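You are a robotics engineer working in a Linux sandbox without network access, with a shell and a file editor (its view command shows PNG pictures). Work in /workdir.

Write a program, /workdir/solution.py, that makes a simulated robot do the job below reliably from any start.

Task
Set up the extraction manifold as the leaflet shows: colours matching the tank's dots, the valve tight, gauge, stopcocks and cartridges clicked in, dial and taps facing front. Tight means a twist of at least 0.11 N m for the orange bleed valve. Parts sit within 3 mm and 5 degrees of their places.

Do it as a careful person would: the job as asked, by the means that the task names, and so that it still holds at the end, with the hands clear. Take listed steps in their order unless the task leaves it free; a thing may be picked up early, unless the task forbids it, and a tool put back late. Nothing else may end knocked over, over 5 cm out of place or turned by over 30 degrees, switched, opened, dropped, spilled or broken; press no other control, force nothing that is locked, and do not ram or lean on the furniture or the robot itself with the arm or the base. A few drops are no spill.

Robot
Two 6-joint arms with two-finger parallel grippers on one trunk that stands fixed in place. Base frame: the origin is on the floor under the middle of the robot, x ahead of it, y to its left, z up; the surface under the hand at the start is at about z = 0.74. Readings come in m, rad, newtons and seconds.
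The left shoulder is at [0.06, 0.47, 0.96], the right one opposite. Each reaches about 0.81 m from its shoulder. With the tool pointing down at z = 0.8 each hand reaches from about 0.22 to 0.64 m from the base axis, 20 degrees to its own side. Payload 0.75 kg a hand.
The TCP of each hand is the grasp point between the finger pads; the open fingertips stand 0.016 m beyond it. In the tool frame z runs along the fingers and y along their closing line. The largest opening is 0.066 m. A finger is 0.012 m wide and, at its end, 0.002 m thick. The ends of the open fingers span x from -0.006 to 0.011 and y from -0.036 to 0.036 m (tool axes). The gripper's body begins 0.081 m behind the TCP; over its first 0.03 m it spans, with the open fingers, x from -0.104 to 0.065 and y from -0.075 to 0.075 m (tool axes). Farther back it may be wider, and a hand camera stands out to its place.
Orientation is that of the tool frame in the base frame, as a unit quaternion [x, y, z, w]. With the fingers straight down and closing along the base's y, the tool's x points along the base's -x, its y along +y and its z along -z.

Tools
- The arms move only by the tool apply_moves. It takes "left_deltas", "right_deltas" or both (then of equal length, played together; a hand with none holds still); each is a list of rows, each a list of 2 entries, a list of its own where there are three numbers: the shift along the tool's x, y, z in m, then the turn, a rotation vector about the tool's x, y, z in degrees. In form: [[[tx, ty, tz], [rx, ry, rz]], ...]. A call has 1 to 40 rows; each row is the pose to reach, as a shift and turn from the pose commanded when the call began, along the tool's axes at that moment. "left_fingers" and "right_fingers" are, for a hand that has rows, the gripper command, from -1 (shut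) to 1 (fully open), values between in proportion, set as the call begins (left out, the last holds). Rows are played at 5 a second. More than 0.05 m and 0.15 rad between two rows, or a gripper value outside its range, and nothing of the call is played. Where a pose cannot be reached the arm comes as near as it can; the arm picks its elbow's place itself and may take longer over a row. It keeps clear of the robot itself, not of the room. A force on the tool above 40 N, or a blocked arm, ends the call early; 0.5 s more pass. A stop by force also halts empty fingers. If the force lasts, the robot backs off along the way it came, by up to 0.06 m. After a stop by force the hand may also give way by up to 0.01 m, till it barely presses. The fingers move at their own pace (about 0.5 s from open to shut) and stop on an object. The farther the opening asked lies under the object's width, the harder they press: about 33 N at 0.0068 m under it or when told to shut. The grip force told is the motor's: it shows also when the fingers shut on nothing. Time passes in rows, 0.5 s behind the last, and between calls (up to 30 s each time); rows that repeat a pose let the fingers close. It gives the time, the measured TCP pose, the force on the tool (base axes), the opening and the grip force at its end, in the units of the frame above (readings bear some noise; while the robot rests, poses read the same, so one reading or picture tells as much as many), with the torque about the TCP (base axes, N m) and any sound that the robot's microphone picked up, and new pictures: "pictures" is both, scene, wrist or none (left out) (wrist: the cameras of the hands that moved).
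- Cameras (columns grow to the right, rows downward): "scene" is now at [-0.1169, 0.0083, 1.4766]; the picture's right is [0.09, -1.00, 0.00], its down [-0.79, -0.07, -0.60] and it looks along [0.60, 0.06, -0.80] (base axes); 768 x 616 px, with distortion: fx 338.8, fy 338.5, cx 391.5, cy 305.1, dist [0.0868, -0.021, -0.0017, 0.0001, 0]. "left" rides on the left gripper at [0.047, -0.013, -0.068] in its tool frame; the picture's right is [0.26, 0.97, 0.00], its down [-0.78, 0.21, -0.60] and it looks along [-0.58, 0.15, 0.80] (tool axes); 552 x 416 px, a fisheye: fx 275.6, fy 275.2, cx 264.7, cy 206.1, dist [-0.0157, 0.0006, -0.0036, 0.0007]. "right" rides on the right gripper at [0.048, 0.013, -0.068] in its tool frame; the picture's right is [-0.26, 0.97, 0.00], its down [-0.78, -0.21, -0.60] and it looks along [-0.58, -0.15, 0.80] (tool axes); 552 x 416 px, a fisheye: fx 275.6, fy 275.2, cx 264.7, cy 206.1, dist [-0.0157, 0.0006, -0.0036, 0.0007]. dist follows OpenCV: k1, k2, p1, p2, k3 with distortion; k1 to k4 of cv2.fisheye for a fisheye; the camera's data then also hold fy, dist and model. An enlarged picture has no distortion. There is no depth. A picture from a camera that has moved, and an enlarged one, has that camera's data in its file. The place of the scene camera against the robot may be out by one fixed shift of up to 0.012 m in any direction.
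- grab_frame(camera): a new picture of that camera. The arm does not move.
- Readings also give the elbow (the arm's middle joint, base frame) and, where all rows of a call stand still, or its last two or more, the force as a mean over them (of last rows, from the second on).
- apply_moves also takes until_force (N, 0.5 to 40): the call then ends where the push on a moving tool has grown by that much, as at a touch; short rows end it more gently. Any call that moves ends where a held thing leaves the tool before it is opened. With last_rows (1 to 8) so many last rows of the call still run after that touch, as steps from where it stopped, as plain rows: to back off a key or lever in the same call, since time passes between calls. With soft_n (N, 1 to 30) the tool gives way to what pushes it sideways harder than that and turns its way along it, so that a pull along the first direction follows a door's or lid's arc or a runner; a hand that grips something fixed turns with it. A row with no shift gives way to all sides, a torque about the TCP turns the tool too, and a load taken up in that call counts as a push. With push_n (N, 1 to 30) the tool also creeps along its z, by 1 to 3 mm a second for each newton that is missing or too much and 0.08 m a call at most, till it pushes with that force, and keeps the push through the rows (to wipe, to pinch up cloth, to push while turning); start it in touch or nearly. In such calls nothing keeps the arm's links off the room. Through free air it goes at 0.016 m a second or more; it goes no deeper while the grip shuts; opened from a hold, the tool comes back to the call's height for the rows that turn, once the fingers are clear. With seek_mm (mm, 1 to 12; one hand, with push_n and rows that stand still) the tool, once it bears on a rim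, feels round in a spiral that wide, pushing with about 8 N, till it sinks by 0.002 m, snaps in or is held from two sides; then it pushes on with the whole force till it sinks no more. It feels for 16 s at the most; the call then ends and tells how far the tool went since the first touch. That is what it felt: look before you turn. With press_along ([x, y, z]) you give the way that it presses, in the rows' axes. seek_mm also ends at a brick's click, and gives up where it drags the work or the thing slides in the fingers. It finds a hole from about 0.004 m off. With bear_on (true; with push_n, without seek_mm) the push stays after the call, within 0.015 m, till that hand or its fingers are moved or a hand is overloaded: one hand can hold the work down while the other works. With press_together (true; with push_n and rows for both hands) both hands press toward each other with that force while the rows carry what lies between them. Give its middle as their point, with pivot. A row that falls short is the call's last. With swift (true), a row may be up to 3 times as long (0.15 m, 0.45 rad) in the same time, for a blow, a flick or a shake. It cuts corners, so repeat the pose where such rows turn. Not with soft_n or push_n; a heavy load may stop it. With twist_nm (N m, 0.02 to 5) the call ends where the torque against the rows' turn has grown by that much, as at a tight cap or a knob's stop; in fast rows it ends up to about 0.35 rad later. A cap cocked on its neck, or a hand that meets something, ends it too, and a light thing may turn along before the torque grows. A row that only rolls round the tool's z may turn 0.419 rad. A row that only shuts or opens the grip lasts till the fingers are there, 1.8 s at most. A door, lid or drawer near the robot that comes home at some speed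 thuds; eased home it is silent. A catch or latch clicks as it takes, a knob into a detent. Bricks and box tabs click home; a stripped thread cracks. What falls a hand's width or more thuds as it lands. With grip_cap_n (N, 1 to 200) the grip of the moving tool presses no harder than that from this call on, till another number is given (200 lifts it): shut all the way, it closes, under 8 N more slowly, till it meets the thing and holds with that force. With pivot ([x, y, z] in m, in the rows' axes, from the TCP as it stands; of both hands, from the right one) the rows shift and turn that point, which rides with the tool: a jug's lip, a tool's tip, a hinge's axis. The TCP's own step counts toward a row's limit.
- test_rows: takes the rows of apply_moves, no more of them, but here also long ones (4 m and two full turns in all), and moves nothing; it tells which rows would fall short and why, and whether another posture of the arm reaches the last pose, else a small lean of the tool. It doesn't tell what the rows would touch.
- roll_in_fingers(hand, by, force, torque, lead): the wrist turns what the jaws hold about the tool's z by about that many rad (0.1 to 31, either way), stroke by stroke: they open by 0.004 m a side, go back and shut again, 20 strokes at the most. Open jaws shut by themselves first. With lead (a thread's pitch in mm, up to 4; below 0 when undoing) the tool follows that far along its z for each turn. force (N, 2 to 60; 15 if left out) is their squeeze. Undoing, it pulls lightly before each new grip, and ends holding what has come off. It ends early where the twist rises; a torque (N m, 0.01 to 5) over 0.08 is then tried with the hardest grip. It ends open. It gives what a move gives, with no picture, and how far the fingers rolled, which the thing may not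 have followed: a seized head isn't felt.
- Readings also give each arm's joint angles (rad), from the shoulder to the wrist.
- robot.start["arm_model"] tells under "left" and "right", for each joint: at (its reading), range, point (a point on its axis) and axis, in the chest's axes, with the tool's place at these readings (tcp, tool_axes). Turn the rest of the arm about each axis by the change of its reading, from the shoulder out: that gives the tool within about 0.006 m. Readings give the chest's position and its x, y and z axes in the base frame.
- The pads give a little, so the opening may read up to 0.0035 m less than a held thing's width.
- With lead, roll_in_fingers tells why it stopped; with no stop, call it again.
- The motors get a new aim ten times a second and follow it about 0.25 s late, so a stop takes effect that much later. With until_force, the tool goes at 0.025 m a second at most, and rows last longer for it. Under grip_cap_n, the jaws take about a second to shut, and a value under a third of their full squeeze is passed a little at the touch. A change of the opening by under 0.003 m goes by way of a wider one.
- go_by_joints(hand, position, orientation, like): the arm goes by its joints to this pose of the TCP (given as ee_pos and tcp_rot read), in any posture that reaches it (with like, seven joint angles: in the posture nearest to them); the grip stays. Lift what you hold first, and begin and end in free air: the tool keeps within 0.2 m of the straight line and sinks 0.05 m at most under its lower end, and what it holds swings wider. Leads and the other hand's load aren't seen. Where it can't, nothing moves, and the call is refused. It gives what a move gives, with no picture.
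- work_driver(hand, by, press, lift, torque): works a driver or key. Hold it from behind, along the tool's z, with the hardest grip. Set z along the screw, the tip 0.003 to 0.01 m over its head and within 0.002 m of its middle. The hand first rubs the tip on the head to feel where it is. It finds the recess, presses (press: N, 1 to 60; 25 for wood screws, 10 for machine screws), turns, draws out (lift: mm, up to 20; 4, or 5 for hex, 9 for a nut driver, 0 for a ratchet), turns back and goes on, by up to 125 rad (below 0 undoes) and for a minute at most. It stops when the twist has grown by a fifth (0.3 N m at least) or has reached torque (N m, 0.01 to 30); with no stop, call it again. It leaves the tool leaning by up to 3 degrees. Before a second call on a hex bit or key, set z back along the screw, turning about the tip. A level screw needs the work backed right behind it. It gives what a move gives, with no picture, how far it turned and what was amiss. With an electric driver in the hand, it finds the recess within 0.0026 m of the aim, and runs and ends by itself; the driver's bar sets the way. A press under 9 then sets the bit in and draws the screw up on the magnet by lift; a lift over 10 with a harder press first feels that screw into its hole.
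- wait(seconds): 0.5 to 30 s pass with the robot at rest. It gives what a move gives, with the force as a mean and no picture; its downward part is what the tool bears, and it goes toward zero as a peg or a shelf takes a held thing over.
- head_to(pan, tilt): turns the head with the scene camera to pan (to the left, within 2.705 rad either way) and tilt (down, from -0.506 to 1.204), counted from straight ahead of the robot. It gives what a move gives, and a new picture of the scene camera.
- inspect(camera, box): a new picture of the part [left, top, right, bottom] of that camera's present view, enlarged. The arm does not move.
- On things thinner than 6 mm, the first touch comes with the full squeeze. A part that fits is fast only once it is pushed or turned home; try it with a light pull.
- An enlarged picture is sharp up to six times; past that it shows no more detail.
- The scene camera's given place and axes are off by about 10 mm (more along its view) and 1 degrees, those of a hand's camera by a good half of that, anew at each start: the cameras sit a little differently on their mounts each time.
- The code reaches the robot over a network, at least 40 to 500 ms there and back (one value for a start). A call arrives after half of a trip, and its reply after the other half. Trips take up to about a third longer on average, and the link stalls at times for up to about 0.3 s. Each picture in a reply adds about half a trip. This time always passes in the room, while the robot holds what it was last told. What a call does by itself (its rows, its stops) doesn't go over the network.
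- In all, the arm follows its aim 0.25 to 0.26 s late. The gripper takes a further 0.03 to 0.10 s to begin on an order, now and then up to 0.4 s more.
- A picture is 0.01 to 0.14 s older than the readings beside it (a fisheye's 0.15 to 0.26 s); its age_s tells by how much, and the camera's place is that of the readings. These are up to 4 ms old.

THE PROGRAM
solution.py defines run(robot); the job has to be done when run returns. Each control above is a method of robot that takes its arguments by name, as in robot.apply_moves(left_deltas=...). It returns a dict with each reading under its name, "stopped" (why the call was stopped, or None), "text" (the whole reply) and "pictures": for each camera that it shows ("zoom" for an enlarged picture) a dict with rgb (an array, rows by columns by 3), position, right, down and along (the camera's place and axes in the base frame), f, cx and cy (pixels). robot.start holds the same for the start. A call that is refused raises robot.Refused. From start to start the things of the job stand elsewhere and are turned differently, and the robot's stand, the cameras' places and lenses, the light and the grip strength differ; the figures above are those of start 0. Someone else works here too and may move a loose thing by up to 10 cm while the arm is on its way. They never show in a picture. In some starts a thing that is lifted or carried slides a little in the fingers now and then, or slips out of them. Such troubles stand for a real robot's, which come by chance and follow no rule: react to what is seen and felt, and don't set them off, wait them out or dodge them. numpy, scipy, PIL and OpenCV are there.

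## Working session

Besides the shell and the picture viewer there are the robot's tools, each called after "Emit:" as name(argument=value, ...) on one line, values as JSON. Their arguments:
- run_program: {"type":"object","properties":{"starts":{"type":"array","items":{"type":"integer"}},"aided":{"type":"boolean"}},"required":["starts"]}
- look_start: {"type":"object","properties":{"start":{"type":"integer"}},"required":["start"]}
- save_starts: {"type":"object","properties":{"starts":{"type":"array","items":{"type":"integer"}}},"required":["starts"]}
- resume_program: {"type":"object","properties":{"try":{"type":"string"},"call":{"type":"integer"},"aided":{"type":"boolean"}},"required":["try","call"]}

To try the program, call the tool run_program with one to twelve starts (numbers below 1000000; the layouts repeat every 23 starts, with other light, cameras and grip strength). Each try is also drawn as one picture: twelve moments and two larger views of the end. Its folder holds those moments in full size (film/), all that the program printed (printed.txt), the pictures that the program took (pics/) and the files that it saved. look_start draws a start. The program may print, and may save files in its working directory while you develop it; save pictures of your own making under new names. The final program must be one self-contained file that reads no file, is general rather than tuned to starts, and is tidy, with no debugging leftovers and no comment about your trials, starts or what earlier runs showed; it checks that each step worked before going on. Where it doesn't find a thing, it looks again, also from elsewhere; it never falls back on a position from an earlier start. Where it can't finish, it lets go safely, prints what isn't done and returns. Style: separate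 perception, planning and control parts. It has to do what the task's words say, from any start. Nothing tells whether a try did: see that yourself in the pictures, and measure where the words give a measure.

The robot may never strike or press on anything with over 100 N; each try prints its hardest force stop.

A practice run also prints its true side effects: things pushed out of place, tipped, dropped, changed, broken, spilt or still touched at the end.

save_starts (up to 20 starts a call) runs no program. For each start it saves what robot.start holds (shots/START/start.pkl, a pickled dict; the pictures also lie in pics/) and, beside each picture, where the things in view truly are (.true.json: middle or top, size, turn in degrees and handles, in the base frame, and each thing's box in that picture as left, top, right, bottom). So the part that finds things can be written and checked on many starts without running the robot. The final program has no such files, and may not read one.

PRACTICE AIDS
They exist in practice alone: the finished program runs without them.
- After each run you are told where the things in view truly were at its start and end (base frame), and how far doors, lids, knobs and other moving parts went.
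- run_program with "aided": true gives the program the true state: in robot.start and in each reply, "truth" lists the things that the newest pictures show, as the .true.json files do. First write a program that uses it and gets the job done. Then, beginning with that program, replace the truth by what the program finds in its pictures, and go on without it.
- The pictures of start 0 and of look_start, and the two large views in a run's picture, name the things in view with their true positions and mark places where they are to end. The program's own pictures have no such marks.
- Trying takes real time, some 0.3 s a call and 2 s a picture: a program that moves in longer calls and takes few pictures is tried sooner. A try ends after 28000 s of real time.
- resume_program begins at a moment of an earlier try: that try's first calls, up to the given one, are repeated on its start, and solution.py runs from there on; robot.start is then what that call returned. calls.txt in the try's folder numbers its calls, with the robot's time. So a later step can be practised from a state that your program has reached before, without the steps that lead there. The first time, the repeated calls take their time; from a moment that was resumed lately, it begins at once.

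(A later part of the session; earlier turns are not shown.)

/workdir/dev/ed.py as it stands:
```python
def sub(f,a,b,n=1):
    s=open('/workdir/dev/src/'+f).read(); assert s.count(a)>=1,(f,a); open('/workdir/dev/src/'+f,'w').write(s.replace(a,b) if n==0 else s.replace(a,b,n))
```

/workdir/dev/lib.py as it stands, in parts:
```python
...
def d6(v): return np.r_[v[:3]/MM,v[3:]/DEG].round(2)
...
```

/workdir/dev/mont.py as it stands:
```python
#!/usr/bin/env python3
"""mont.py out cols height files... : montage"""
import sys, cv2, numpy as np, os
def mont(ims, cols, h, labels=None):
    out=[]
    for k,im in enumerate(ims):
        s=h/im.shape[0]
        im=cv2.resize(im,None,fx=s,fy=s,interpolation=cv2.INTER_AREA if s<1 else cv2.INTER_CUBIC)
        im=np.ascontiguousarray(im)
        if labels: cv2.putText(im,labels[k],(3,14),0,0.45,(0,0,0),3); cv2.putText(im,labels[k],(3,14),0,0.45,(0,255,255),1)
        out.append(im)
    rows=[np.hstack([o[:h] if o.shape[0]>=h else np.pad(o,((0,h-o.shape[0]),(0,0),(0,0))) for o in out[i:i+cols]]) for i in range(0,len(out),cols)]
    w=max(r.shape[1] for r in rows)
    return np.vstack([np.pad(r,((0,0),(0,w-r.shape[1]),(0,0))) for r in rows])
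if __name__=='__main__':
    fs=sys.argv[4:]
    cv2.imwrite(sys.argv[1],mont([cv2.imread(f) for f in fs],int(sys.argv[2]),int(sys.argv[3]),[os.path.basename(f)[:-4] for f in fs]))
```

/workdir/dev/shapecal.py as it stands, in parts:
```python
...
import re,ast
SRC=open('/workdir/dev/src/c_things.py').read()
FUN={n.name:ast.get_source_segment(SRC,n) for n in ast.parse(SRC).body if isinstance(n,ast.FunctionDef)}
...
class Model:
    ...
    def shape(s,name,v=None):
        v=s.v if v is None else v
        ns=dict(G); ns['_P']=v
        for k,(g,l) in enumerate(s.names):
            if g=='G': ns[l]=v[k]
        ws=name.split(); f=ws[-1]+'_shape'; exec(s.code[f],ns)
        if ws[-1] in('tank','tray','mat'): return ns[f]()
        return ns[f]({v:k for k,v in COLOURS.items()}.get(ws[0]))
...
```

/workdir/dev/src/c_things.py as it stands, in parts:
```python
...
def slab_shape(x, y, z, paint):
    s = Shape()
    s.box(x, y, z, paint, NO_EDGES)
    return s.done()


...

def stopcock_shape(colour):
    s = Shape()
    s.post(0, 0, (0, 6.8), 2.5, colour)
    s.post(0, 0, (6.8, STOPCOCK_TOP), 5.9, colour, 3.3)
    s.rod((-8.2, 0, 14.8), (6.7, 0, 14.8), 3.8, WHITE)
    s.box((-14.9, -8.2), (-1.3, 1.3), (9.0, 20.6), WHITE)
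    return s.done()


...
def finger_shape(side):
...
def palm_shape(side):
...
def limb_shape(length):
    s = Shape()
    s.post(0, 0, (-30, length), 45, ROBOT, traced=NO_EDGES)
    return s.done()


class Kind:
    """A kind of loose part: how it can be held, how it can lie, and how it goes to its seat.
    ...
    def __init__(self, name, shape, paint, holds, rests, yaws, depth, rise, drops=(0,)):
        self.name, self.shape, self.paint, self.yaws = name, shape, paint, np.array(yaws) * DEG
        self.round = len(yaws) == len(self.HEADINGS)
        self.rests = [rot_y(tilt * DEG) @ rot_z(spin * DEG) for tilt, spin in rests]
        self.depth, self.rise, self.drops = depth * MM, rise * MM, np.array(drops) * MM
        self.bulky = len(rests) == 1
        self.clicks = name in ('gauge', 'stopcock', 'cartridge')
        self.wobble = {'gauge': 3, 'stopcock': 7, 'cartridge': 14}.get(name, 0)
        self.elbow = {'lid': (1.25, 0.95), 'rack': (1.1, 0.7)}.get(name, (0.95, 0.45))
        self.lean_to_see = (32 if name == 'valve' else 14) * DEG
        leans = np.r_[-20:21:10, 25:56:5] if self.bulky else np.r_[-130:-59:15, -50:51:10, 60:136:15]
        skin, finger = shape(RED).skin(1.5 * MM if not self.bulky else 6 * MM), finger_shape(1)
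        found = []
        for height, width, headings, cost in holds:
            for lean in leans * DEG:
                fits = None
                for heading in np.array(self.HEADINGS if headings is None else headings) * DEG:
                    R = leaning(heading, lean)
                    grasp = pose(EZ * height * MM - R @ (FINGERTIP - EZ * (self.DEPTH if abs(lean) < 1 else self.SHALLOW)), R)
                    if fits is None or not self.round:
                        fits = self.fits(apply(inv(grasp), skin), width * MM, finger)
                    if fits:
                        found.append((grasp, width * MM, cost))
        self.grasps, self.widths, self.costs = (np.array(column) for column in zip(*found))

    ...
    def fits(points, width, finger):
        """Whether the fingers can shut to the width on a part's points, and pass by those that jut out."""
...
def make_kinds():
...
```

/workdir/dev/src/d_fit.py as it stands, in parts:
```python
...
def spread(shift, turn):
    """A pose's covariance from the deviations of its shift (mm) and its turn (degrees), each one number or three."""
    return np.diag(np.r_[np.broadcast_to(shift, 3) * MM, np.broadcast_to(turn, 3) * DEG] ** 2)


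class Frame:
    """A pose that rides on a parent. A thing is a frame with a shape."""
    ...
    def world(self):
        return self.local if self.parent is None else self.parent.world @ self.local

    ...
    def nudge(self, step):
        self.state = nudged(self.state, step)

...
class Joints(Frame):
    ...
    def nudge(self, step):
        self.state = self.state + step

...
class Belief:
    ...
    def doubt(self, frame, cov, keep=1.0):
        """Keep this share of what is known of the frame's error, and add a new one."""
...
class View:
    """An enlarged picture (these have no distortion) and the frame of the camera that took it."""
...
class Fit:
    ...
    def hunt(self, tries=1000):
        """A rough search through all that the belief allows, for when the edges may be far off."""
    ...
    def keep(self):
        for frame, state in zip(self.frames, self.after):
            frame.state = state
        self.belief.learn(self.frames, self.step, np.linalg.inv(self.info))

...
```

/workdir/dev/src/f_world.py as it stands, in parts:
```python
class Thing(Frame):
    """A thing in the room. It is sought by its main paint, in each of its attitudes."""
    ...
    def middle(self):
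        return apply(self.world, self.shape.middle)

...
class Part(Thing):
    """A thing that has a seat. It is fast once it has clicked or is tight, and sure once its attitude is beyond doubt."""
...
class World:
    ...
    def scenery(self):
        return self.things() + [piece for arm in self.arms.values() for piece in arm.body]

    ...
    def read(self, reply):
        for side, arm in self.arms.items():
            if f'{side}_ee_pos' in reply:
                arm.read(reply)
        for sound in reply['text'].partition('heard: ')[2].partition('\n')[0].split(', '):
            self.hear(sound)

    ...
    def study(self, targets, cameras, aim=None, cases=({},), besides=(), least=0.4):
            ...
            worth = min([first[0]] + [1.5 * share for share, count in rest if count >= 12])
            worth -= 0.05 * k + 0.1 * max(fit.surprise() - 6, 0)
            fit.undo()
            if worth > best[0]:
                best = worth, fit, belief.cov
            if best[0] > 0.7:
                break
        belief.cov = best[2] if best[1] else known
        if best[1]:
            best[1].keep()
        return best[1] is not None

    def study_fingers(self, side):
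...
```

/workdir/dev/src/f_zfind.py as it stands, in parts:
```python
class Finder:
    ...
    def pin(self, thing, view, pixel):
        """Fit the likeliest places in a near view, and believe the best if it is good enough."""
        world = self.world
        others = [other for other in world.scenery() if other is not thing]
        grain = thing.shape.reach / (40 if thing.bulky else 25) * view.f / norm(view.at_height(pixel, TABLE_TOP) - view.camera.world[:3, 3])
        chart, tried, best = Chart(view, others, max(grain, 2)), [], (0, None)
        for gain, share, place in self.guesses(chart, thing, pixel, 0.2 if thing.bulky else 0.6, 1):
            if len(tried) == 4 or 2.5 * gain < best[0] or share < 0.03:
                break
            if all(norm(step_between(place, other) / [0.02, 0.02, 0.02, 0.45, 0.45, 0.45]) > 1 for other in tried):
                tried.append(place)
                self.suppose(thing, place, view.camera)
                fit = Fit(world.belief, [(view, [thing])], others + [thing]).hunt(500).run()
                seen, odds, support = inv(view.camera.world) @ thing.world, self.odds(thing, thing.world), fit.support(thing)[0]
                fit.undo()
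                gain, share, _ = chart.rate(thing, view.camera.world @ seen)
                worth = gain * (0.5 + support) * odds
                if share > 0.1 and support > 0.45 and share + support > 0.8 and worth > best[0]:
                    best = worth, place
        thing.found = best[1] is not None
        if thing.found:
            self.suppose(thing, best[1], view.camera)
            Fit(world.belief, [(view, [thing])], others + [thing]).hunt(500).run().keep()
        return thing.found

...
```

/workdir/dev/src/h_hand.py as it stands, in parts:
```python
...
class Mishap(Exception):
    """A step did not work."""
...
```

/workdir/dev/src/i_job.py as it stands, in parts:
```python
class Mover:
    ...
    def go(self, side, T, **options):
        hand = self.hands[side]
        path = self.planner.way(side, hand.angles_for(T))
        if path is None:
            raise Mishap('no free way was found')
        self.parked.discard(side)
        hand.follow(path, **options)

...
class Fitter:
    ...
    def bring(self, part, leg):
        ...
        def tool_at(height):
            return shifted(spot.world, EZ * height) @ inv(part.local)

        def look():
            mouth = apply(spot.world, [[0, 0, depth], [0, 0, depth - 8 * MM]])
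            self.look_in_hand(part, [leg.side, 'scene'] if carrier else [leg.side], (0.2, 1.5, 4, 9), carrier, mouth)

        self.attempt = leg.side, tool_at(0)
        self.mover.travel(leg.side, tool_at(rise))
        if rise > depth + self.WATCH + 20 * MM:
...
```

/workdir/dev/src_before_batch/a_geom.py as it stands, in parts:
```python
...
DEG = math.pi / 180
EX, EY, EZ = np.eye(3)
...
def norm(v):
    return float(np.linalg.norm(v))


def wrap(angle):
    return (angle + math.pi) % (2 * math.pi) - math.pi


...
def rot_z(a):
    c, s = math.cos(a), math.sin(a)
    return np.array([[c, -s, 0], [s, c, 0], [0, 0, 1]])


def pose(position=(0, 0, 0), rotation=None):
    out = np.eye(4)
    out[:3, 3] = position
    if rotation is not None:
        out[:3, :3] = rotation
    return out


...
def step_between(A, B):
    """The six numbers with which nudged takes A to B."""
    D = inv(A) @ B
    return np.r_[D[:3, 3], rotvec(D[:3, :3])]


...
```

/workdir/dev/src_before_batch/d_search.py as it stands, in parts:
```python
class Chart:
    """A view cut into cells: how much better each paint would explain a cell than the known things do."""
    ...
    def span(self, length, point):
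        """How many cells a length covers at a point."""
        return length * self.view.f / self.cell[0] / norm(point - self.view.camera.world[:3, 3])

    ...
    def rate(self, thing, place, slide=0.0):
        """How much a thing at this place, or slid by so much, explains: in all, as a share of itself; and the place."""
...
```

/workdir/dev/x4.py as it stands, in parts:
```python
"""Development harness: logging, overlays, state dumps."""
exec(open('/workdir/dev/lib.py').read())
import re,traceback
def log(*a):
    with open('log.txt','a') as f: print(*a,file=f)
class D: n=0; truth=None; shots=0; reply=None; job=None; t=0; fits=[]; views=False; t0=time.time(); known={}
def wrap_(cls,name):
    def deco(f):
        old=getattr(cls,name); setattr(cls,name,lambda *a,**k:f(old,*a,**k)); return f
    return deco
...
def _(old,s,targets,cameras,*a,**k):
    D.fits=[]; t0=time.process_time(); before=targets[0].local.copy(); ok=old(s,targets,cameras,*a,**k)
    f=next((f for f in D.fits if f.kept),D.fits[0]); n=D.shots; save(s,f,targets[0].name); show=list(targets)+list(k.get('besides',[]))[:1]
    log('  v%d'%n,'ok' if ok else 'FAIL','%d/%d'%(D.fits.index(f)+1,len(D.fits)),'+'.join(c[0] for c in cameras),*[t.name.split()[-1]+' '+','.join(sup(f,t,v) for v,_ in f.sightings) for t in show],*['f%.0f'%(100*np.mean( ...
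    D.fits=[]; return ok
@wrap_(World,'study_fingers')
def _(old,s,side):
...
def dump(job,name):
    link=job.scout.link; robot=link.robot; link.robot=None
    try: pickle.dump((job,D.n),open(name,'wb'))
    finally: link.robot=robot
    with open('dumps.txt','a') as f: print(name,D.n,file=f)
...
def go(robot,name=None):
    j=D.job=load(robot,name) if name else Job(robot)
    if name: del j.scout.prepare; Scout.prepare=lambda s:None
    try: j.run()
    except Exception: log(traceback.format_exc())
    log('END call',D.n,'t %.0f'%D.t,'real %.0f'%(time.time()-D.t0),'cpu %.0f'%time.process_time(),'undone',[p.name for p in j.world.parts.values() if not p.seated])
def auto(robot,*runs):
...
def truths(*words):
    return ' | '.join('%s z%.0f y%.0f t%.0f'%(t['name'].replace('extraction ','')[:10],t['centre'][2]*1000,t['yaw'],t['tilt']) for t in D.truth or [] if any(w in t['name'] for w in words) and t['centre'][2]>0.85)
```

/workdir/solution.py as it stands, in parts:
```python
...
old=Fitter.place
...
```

```bash
cd /workdir; cat > dev/t_yaw.py <<'EOF'
exec(open('/workdir/dev/lib.py').read())
kinds=make_kinds()
def shape_of(name):
    ws=name.split(); col={v:k for k,v in COLOURS.items()}.get(ws[0])
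    if ws[-1] in kinds: return Part(kinds[ws[-1]],col)
    s={'tank':tank_shape,'tray':tray_shape,'mat':mat_shape,'table':lambda:slab_shape((-550,550),(-900,900),(-40,0),TABLE)}.get(name)
    return Thing(name,s()) if s else None
cache={}
def load(f):
    d=pickle.load(open(f,'rb')); things={}
    for n,T in d['things'].items():
        if n not in cache: cache[n]=shape_of(n)
        if cache[n]: cache[n].state=T; things[n]=cache[n]
    body=[Frame(T,shape=s) for h,Ts in d['body'].items() for T,s in zip(Ts,bodies[h])]
    v=View(dict(rgb=d['image'],f=d['f'],cx=d['centre'][0]+.5,cy=d['centre'][1]+.5),Frame(d['cam']))
    return d,v,things,body
bodies={h:[finger_shape(-1),finger_shape(1),palm_shape(s),limb_shape(300),limb_shape(300)] for h,s in SIDES.items()}
if __name__=='__main__':
  out=[]
  for f in sorted(glob.glob('/workdir/runs/%s/view*.pkl'%sys.argv[1])):
    d=pickle.load(open(f,'rb')); n=d['targets'][0]
    if not n or n.split()[-1] not in ('gauge','stopcock'): continue
    d,v,things,body=load(f); p=things.get(n)
    if p is None: continue
    t=[t for t in d['truth'] or [] if t['name'].split()[-1]==n.split()[-1] and (n=='gauge' or t['name'].split()[0]==n.split()[0])]
    if not t: continue
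    t=t[0]; t0=time.process_time()
    cell=max(p.shape.reach/25*v.f/norm(p.middle()-d['cam'][:3,3]),1.5)
    ch=Chart(v,[x for x in things.values() if x is not p]+body,cell)
    r=np.array([ch.rate(p,p.world@pose(rotation=rot_z(y*DEG)))[:2] for y in Kind.HEADINGS])
    err=wrap((t['yaw']+90)*DEG-math.atan2(p.world[1,0],p.world[0,0]))/DEG if t['tilt']<20 else np.nan
    area=ch.span(p.shape.reach,p.middle())**2
    out.append((f,n,d['scene'],err,r[:,0]/area,time.process_time()-t0,norm(p.middle()-t['centre'])/MM))
  pickle.dump(out,open('/tmp/yaw%s.pkl'%sys.argv[2],'wb'))
EOF
export OPENBLAS_NUM_THREADS=1; python dev/t_yaw.py '033_start[025]' a & python dev/t_yaw.py '033_start[148]*' b; wait
python - <<'EOF'
import pickle,numpy as np
o=pickle.load(open('/tmp/yawa.pkl','rb'))+pickle.load(open('/tmp/yawb.pkl','rb'))
print(len(o),np.mean([x[5] for x in o]))
H=np.arange(0,360,15)
for kind in ('gauge','stopcock'):
  for sc in (False,True):
    good=[x for x in o if x[1].endswith(kind) and x[2]==sc and abs(x[3])<10 and x[6]<12]
    g=np.array([x[4] for x in good]); near=g[:,[0,1,23]].max(1)
    print(kind,'scene' if sc else 'hand',len(good),'gain at belief',np.percentile(g[:,0],[5,50,95]).round(2))
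    for name,idx in (('30',[2,22]),('45-60',[3,4,20,21]),('75-135',[5,6,7,8,9,15,16,17,18,19]),('150-210',[10,11,12,13,14])):
        print('    alt',name,'minus near',np.percentile(g[:,idx].max(1)-near,[5,25,50,75,95,100]).round(3))
for x in o:
    if not abs(x[3])<10:
        print(x[0][-20:].replace('/view',' ').replace('.pkl',''),x[1][:8],'S' if x[2] else 'h','err %.0f'%x[3],'best',H[x[4].argmax()],'%.2f -> %.2f'%(x[4][0],x[4].max()),end=' ; ')
EOF
```

```text
377 0.16043194662068966
gauge hand 15 gain at belief [0.24 0.48 0.8 ]
    alt 30 minus near [-0.541 -0.435 -0.332 -0.301 -0.263 -0.258]
    alt 45-60 minus near [-0.66  -0.504 -0.37  -0.318 -0.266 -0.247]
    alt 75-135 minus near [-0.602 -0.334 -0.213 -0.179 -0.091 -0.075]
    alt 150-210 minus near [-0.097 -0.061 -0.021  0.003  0.024  0.03 ]
gauge scene 13 gain at belief [-0.08  0.3   0.93]
    alt 30 minus near [-0.536 -0.431 -0.297 -0.031 -0.013 -0.013]
    alt 45-60 minus near [-0.645 -0.522 -0.376 -0.038  0.023  0.043]
    alt 75-135 minus near [-0.74  -0.658 -0.451 -0.034  0.039  0.068]
    alt 150-210 minus near [-0.773 -0.66  -0.409 -0.076  0.009  0.036]
stopcock hand 91 gain at belief [0.05 0.56 1.04]
    alt 30 minus near [-0.314 -0.248 -0.121 -0.037 -0.006  0.004]
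    alt 45-60 minus near [-0.376 -0.294 -0.156 -0.058 -0.013  0.007]
    alt 75-135 minus near [-0.278 -0.219 -0.13  -0.043  0.003  0.11 ]
    alt 150-210 minus near [-0.203 -0.126 -0.066 -0.011  0.024  0.078]
stopcock scene 87 gain at belief [-0.05  0.46  1.13]
    alt 30 minus near [-0.342 -0.27  -0.137 -0.068  0.     0.   ]
    alt 45-60 minus near [-0.431 -0.355 -0.15  -0.09   0.     0.   ]
    alt 75-135 minus near [-0.336 -0.251 -0.112 -0.081  0.     0.   ]
    alt 150-210 minus near [-0.236 -0.142 -0.041 -0.023  0.     0.   ]
3_start2 028 gauge h err nan best 0 0.14 -> 0.14 ; 3_start2 029 gauge h err nan best 0 0.73 -> 0.73 ; 3_start2 030 gauge h err nan best 180 0.60 -> 0.62 ; 3_start2 031 gauge h err 179 best 180 0.23 -> 0.29 ; 3_start2 032 gauge S err 179 best 90 -0.55 -> -0.01 ; 3_start2 033 gauge h err 179 best 180 0.25 -> 0.30 ; 3_start2 034 gauge S err 179 best 120 -0.57 -> -0.04 ; 3_start2 035 gauge h err -180 best 0 0.29 -> 0.29 ; 3_start2 036 gauge S err -180 best 180 0.19 -> 0.93 ; 3_start5 109 blue sto S err nan best 0 1.02 -> 1.02 ; 3_start5 144 blue sto h err nan best 0 1.12 -> 1.12 ; 3_start5 145 blue sto h err nan best 0 1.00 -> 1.00 ; 3_start5 146 blue sto h err nan best 0 0.74 -> 0.74 ; 3_start5 147 blue sto h err 12 best 90 0.02 -> 0.04 ; 3_start5 148 blue sto S err 12 best 0 -0.00 -> -0.00 ; 3_start5 156 blue sto h err 13 best 0 0.06 -> 0.06 ; 3_start5 157 blue sto S err 13 best 0 -0.00 -> -0.00 ; 3_start5 158 blue sto h err 11 best 0 -0.03 -> -0.03 ; 3_start5 159 blue sto S err 11 best 0 -0.00 -> -0.00 ; 3_start4 033 gauge S err 58 best 60 0.78 -> 0.79 ; 3_start4 052 gauge h err 58 best 225 0.20 -> 0.54 ; 3_start4 147 red stop h err nan best 225 -0.93 -> -0.73 ; 3_start4 148 red stop S err nan best 195 -0.68 -> -0.59 ; 3_start4 157 red stop S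 err nan best 0 1.20 -> 1.20 ; 3_start4 158 red stop h err nan best 0 1.69 -> 1.69 ; 3_start4 159 red stop h err nan best 0 1.29 -> 1.29 ; 3_start8 100 red stop S err nan best 0 1.31 -> 1.31 ; 3_start8 115 red stop S err nan best 0 1.31 -> 1.31 ; 3_start8 130 yellow s h err nan best 180 0.04 -> 0.11 ; 3_start8 133 red stop S err nan best 0 1.31 -> 1.31 ; 3_start8 140 yellow s h err nan best 165 0.09 -> 0.18 ; 3_start8 141 yellow s S err nan best 300 -0.00 -> 0.00 ; 3_start8 142 yellow s S err nan best 345 -0.68 -> -0.67 ; 3_start8 145 red stop S err nan best 0 1.30 -> 1.30 ; 3_start8 152 yellow s S err nan best 0 1.20 -> 1.20 ; 3_start8 153 yellow s h err nan best 0 1.22 -> 1.22 ; 3_start8 154 yellow s h err nan best 0 0.61 -> 0.61 ; 3_start8 155 yellow s h err nan best 0 0.67 -> 0.67 ; 3_start8 156 yellow s h err nan best 285 -1.37 -> -1.10 ; 3_start8 157 yellow s S err nan best 120 -0.56 -> -0.54 ; 3_start8 160 red stop S err nan best 0 1.29 -> 1.29 ; 3_start8 172 yellow s h err nan best 15 1.02 -> 1.02 ; 3_start8 175 red stop S err nan best 0 1.29 -> 1.29 ; 3_start8 176 yellow s S err nan best 120 -0.06 -> -0.05 ; 3_start8 209 red stop S err nan best 0 1.31 -> 1.31 ; 3_start8 216 red stop h err nan best 0 1.46 -> 1.46 ; 3_start8 217 red stop h err nan best 0 0.97 -> 0.97 ; 3_start8 218 red stop h err nan best 0 1.05 -> 1.05 ; 3_start8 219 red stop h err nan best 0 1.38 -> 1.38 ; 3_start8 220 red stop S err nan best 0 0.99 -> 0.99 ; 3_start8 221 red stop h err nan best 0 1.48 -> 1.48 ; 3_start8 222 red stop h err nan best 0 1.19 -> 1.19 ; 3_start8 246 yellow s h err nan best 345 2.11 -> 2.16 ; 3_start8 247 yellow s h err nan best 0 1.39 -> 1.39 ; 3_start8 248 yellow s h err nan best 0 1.46 -> 1.46 ; 3_start8 249 yellow s h err nan best 0 1.16 -> 1.16 ; 3_start8 250 yellow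 s h err nan best 0 1.04 -> 1.04 ; 3_start8 251 yellow s h err nan best 0 1.28 -> 1.28 ; 3_start8 252 yellow s S err nan best 0 -0.00 -> -0.00 ; 3_start8 253 yellow s h err nan best 0 1.57 -> 1.57 ; 3_start8 254 yellow s h err nan best 0 1.24 -> 1.24 ; 3_start8 255 yellow s h err nan best 0 1.14 -> 1.14 ; 3_start8 256 yellow s h err nan best 0 1.47 -> 1.47 ; 3_start8 257 yellow s S err nan best 0 -0.00 -> -0.00 ; 3_start8 258 yellow s h err nan best 0 1.52 -> 1.52 ; 3_start8 259 yellow s h err nan best 0 1.21 -> 1.21 ; 3_start8 260 yellow s h err nan best 0 1.15 -> 1.15 ; 3_start8 261 yellow s h err nan best 105 -1.61 -> -1.28 ; 3_start8 262 yellow s S err nan best 90 -0.23 -> -0.00 ; 3_start8 280 yellow s h err nan best 345 0.66 -> 0.70 ; 3_start8 284 yellow s S err nan best 0 -0.03 -> -0.03 ; 3_start8 289 yellow s h err nan best 210 0.57 -> 0.64 ; 3_start8 293 yellow s S err nan best 0 -0.06 -> -0.06 ; 3_start8 298 yellow s h err nan best 60 0.55 -> 0.59 ; 3_start8 302 yellow s S err nan best 0 -0.05 -> -0.05 ; 3_start8 307 yellow s h err nan best 210 0.47 -> 0.54 ; 3_start8 311 yellow s S err nan best 0 -0.05 -> -0.05 ; 
```

```bash
cd /workdir; cat > /tmp/t.py <<'EOF'
import sys; sys.path.insert(0,'/workdir/dev')
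from fake import *
w=pickle.load(open('/workdir/mosaics/world2.pkl','rb'))
print(w.parts['gauge',None].world.round(2))
for k in (27,28,29):
    d=pickle.load(open('/workdir/runs/033_start2/view%03d.pkl'%k,'rb')); print(k,d['things']['gauge'].round(2)[:3].tolist())
EOF
python /tmp/t.py; python dev/mont.py /tmp/m.jpg 4 300 runs/033_start2/v028_pin_gauge.jpg runs/033_start2/v030_gauge.jpg runs/033_start2/v032_gauge.jpg runs/033_start2/v036_gauge.jpg
```

```text
[[-0.82  0.28 -0.5   0.51]
 [-0.57 -0.39  0.72 -0.47]
 [ 0.01  0.88  0.48  0.74]
 [ 0.    0.    0.    1.  ]]
27 [[-0.81, 0.28, -0.52, 0.51], [-0.59, -0.38, 0.71, -0.46], [0.01, 0.88, 0.48, 0.74]]
28 [[0.85, -0.31, -0.41, 0.51], [0.52, 0.46, 0.72, -0.46], [-0.04, -0.83, 0.56, 0.74]]
29 [[0.81, -0.32, -0.49, 0.51], [0.58, 0.42, 0.7, -0.46], [-0.02, -0.85, 0.52, 0.74]]
```

View /tmp/m.jpg

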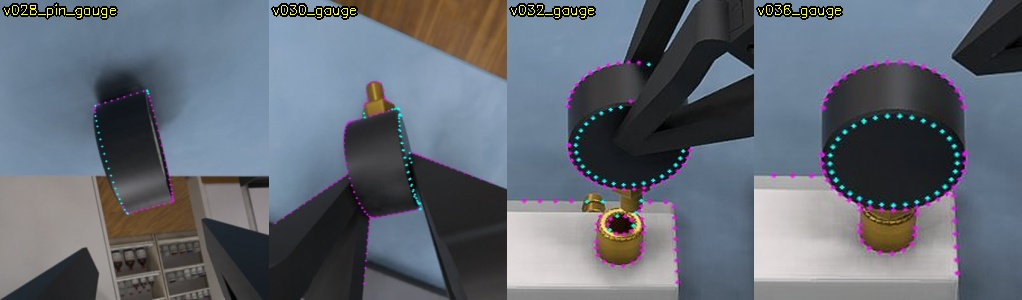

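```bash
cd /workdir; cat > /tmp/ed3.py <<'EOF'
from ed import sub
sub('c_things.py','''        self.wobble =''','''        self.mistakes = np.array({'gauge': [180], 'stopcock': range(30, 331, 15)}.get(name, [])) * DEG
        self.wobble =''')
f='f_world.py'
sub(f,'''        if best[1]:
            best[1].keep()
        return best[1] is not None
''','''        if best[1] is None:
            return False
        best[1].keep()
        if isinstance(targets[0], Part) and self.turn_to_match(targets[0], [view for view, _ in sightings]):
            Fit(belief, sightings, self.scenery()).hunt().run().keep()
        return True

    def turn_to_match(self, part, views):
        """An outline says little about the way a dial or a tap faces. Turn the part if its paints clearly show another."""
        if not len(part.kind.mistakes):
            return False
        turns, gains = np.r_[np.array([-15, 0, 15]) * DEG, part.kind.mistakes], 0
        for view in views:
            size = part.shape.reach * view.f / norm(part.middle() - view.camera.world[:3, 3])
            chart = Chart(view, [thing for thing in self.scenery() if thing is not part], max(size / 25, 1.5))
            rates = [chart.rate(part, part.world @ pose(rotation=rot_z(turn)))[0] for turn in turns]
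            gains = gains + np.array(rates) / chart.span(part.shape.reach, part.middle()) ** 2
        if gains.max() < gains[:3].max() + 0.12:
            return False
        self.belief.doubt(part, spread(2, (4, 4, 10)), keep=0.5)
        part.nudge(np.r_[0, 0, 0, EZ * turns[gains.argmax()]])
        return True
''')
f='f_zfind.py'
sub(f,'''        """Fit the likeliest places in a near view, and believe the best if it is good enough."""
        world = self.world
''','''        """Fit the likeliest places in a near view, and believe the best if it is good enough. One like the last is favoured."""
        world, last = self.world, thing.world if thing.found else None
''')
sub(f,'''                worth = gain * (0.5 + support) * odds
''','''                alike = last is not None and norm(step_between(last, place)[3:]) < 40 * DEG
                worth = gain * (0.5 + support) * odds * (1.2 if alike else 1)
''')
f='i_job.py'
sub(f,'''(0.2, 1.5, 4, 9), carrier, mouth)
''','''(0.2, 1.5, 4, 9), carrier, mouth)
            if norm(step_between(hand.arm.tool.world, tool_at(0))[3:]) > 20 * DEG:
                raise Mishap('it has turned in the fingers')
''')
EOF
PYTHONPATH=dev python /tmp/ed3.py; grep -n "def nudged" -A6 dev/src/a_geom.py; grep -n "def step_between" -A6 dev/src/a_geom.py
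python - <<'EOF'
s=open('/workdir/dev/x4.py').read()
s=s.replace("@wrap_(World,'study_fingers')","""@wrap_(World,'turn_to_match')
def _(old,s,part,views):
    b=part.world; r=old(s,part,views)
    if r: log('  TURNED',part.name,d6(step_between(b,part.world))[5])
    return r
@wrap_(World,'study_fingers')""")
s=s.replace("f=next((f for f in D.fits if f.kept),D.fits[0])","f=next((f for f in D.fits[::-1] if f.kept),D.fits[0])")
s=s.replace("    log('END call'","    log('FINAL',truths('stopcock','cartridge'))\n    log('END call'")
open('/workdir/dev/x4.py','w').write(s)
open('/workdir/solution.py','w').write('''import sys; sys.path.insert(0,'/workdir/dev')
from x4 import *
def run(robot):
    D.views=True; go(robot)
''')
EOF
python -c "
import sys; sys.path.insert(0,'dev')
from x4 import *
print(len(make_kinds()['stopcock'].grasps))"; df -h /workdir | tail -1; du -sh runs
```

```text
90:def nudged(T, step):
91-    """T after a shift and a turn (six numbers) in its own axes."""
92-    return T @ pose(step[:3], rot(step[3:]))
93-
94-
95-def step_between(A, B):
96-    """The six numbers with which nudged takes A to B."""
95:def step_between(A, B):
96-    """The six numbers with which nudged takes A to B."""
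97-    D = inv(A) @ B
98-    return np.r_[D[:3, 3], rotvec(D[:3, :3])]
99-
100-
101-def carry(source, place):
1368
/dev/vda        252G  6.9G   75G   9% /
4.9G	runs
```

```bash
cd /workdir; sed -i 's/spread(2, (4, 4, 10)), keep=0.5)/spread(3, (4, 4, 10)), keep=0)/' dev/src/f_world.py; cat > solution.py <<'EOF'
import sys; sys.path.insert(0,'/workdir/dev')
from x4 import *
def run(robot):
    Job.ORDER=('lid','stopcock','cartridge')
    D.views=True; go(robot)
EOF
```

```text
(no output)
```

Emit:
run_program(starts=[8,4], aided=true)

```text
start 8: the program ran to its end; ended at 3167 s after 2048 calls; force stops 0; side effects: none; picture: runs/042_start8/film.png
truly, at the start (base frame, m): white tube rack middle [0.41, 0.167, 0.794], turned 92.0 degrees; cream manifold lid middle [0.63, 0.276, 0.771], turned 174.0 degrees; red collection tube middle [0.581, -0.413, 0.787], turned -91.0 degrees; yellow collection tube middle [0.581, -0.305, 0.787], turned -91.0 degrees; green collection tube middle [0.58, -0.467, 0.787], turned -91.0 degrees; blue collection tube middle [0.581, -0.359, 0.787], turned -91.0 degrees; red stopcock middle [0.428, -0.381, 0.755], turned 63.0 degrees; red extraction cartridge middle [0.52, -0.466, 0.786], turned -91.0 degrees; yellow stopcock middle [0.417, -0.471, 0.765], turned -24.0 degrees; yellow extraction cartridge middle [0.521, -0.412, 0.786], turned -91.0 degrees; green stopcock middle [0.403, -0.303, 0.766], turned -91.0 degrees; green extraction cartridge middle [0.521, -0.358, 0.786], turned -91.0 degrees; blue stopcock middle [0.402, -0.411, 0.766], turned -91.0 degrees; blue extraction cartridge middle [0.521, -0.304, 0.786], turned -91.0 degrees; vacuum gauge middle [0.461, -0.438, 0.78], turned -91.0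 degrees; orange bleed valve middle [0.462, -0.33, 0.765], turned -91.0 degrees
truly, at the end (base frame, m): white tube rack middle [0.41, 0.167, 0.794], turned 92.0 degrees; cream manifold lid middle [0.536, -0.039, 0.868], turned -90.0 degrees; red collection tube middle [0.579, -0.412, 0.787], turned -90.0 degrees; yellow collection tube middle [0.578, -0.304, 0.787], turned -91.0 degrees; green collection tube middle [0.579, -0.466, 0.787], turned -90.0 degrees; blue collection tube middle [0.578, -0.358, 0.787], turned -90.0 degrees; red stopcock middle [0.532, 0.043, 0.879], turned -90.0 degrees; red extraction cartridge middle [0.536, 0.043, 0.923], turned -151.0 degrees; yellow stopcock middle [0.515, 0.001, 0.869], turned -84.0 degrees; yellow extraction cartridge middle [0.47, 0.001, 0.87], turned -84.0 degrees; green stopcock middle [0.532, -0.08, 0.879], turned -91.0 degrees; green extraction cartridge middle [0.536, -0.08, 0.923], turned -61.0 degrees; blue stopcock middle [0.532, -0.121, 0.879], turned -90.0 degrees; blue extraction cartridge middle [0.536, -0.121, 0.923], turned -61.0 degrees; vacuum gauge middle [0.46, -0.44, 0.78], turned -90.0 degrees; orange bleed valve middle [0.459, -0.332, 0.765], turned -90.0 degrees
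lid: no free way was found
yellow stopcock: it is out of reach
yellow stopcock: it did not click
yellow stopcock: it did not click
yellow stopcock: it is not found
yellow stopcock: no way to grasp and place it was found
yellow stopcock: no way to grasp and place it was found
yellow stopcock: no way to grasp and place it was found
yellow stopcock: it is not found
yellow stopcock: no way to grasp and place it was found
yellow stopcock: it is not found
yellow stopcock: no way to grasp and place it was found
yellow stopcock: it is not found
yellow stopcock: no way to grasp and place it was found
yellow stopcock: no way to grasp and place it was found
yellow stopcock: no way to grasp and place it was found
yellow stopcock: no way to grasp and place it was found
blue stopcock: it did not click
blue stopcock: it did not click
yellow stopcock: no way to grasp and place it was found
yellow stopcock: no way to grasp and place it was found
yellow stopcock: no way to grasp and place it was found
yellow stopcock: no way to grasp and place it was found
yellow stopcock: no way to grasp and place it was found
yellow stopcock: no way to grasp and place it was found
yellow stopcock: no way to grasp and place it was found
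yellow stopcock: no way to grasp and place it was found
yellow stopcock: no way to grasp and place it was found
yellow stopcock: no way to grasp and place it was found
yellow stopcock: no way to grasp and place it was found
yellow stopcock: no way to grasp and place it was found
yellow stopcock: no way to grasp and place it was found
yellow stopcock: no way to grasp and place it was found
yellow stopcock: the fingers did not shut on it
yellow stopcock: no way to grasp and place it was found
yellow stopcock: no way to grasp and place it was found
yellow stopcock: no way to grasp and place it was found
yellow stopcock: no way to grasp and place it was found
yellow stopcock: no way to grasp and place it was found
Not done: valve, gauge, rack, red tube, yellow tube, green tube, blue tube, yellow stopcock

start 4: the program ran to its end; ended at 947 s after 730 calls; force stops 1, the hardest at 40 N; side effects: none; picture: runs/042_start4/film.png
truly, at the start (base frame, m): white tube rack middle [0.377, 0.473, 0.793], turned 101.0 degrees; cream manifold lid middle [0.599, 0.368, 0.772], turned 45.0 degrees; red collection tube middle [0.589, -0.356, 0.787], turned -85.0 degrees; yellow collection tube middle [0.58, -0.248, 0.787], turned -85.0 degrees; green collection tube middle [0.594, -0.409, 0.787], turned -85.0 degrees; blue collection tube middle [0.585, -0.302, 0.787], turned -85.0 degrees; red stopcock middle [0.405, -0.297, 0.765], turned -121.0 degrees; red extraction cartridge middle [0.534, -0.414, 0.786], turned -85.0 degrees; yellow stopcock middle [0.425, -0.415, 0.765], turned -12.0 degrees; yellow extraction cartridge middle [0.529, -0.36, 0.786], turned -85.0 degrees; green stopcock middle [0.402, -0.263, 0.766], turned -85.0 degrees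; green extraction cartridge middle [0.525, -0.307, 0.786], turned -85.0 degrees; blue stopcock middle [0.411, -0.37, 0.766], turned -85.0 degrees; blue extraction cartridge middle [0.542, -0.256, 0.759], turned -25.0 degrees; vacuum gauge middle [0.484, -0.372, 0.78], turned 97.0 degrees; orange bleed valve middle [0.464, -0.285, 0.765], turned -85.0 degrees
truly, at the end (base frame, m): white tube rack middle [0.377, 0.473, 0.793], turned 101.0 degrees; cream manifold lid middle [0.536, 0.01, 0.868], turned -90.0 degrees; red collection tube middle [0.589, -0.356, 0.787], turned -85.0 degrees; yellow collection tube middle [0.58, -0.248, 0.787], turned -85.0 degrees; green collection tube middle [0.594, -0.41, 0.787], turned -85.0 degrees; blue collection tube middle [0.585, -0.302, 0.787], turned -85.0 degrees; red stopcock middle [0.532, 0.092, 0.879], turned -90.0 degrees; red extraction cartridge middle [0.534, -0.415, 0.786], turned -85.0 degrees; yellow stopcock middle [0.532, 0.051, 0.879], turned -89.0 degrees; yellow extraction cartridge middle [0.529, -0.361, 0.786], turned -85.0 degrees; green stopcock middle [0.442, -0.03, 0.755], turned -48.0 degrees; green extraction cartridge middle [0.525, -0.307, 0.786], turned -85.0 degrees; blue stopcock middle [0.532, -0.072, 0.879], turned -90.0 degrees; blue extraction cartridge middle [0.542, -0.256, 0.759], turned -25.0 degrees; vacuum gauge middle [0.484, -0.373, 0.78], turned 97.0 degrees; orange bleed valve middle [0.464, -0.285, 0.765], turned -85.0 degrees
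lid: it is not seen in the fingers, or its seat is not
lid: stopped in row 5 (left hand): the force on the tool passed its limit at 40 N (the readings are from after the stop); the commanded pose is now the measured one
green stopcock: it is not seen in the fingers, or its seat is not
green stopcock: it is not seen in the fingers, or its seat is not
green stopcock: there is no room for the hand as it holds the part
green stopcock: no way to grasp and place it was found
green stopcock: no way to grasp and place it was found
green stopcock: it is not seen in the fingers, or its seat is not
green stopcock: it did not go down
green stopcock: it did not go down
green stopcock: it is not seen in the fingers, or its seat is not
green stopcock: it is not seen where it was
Not done: valve, gauge, rack, red tube, yellow tube, green tube, blue tube, green stopcock, red cartridge, yellow cartridge, green cartridge, blue cartridge
```

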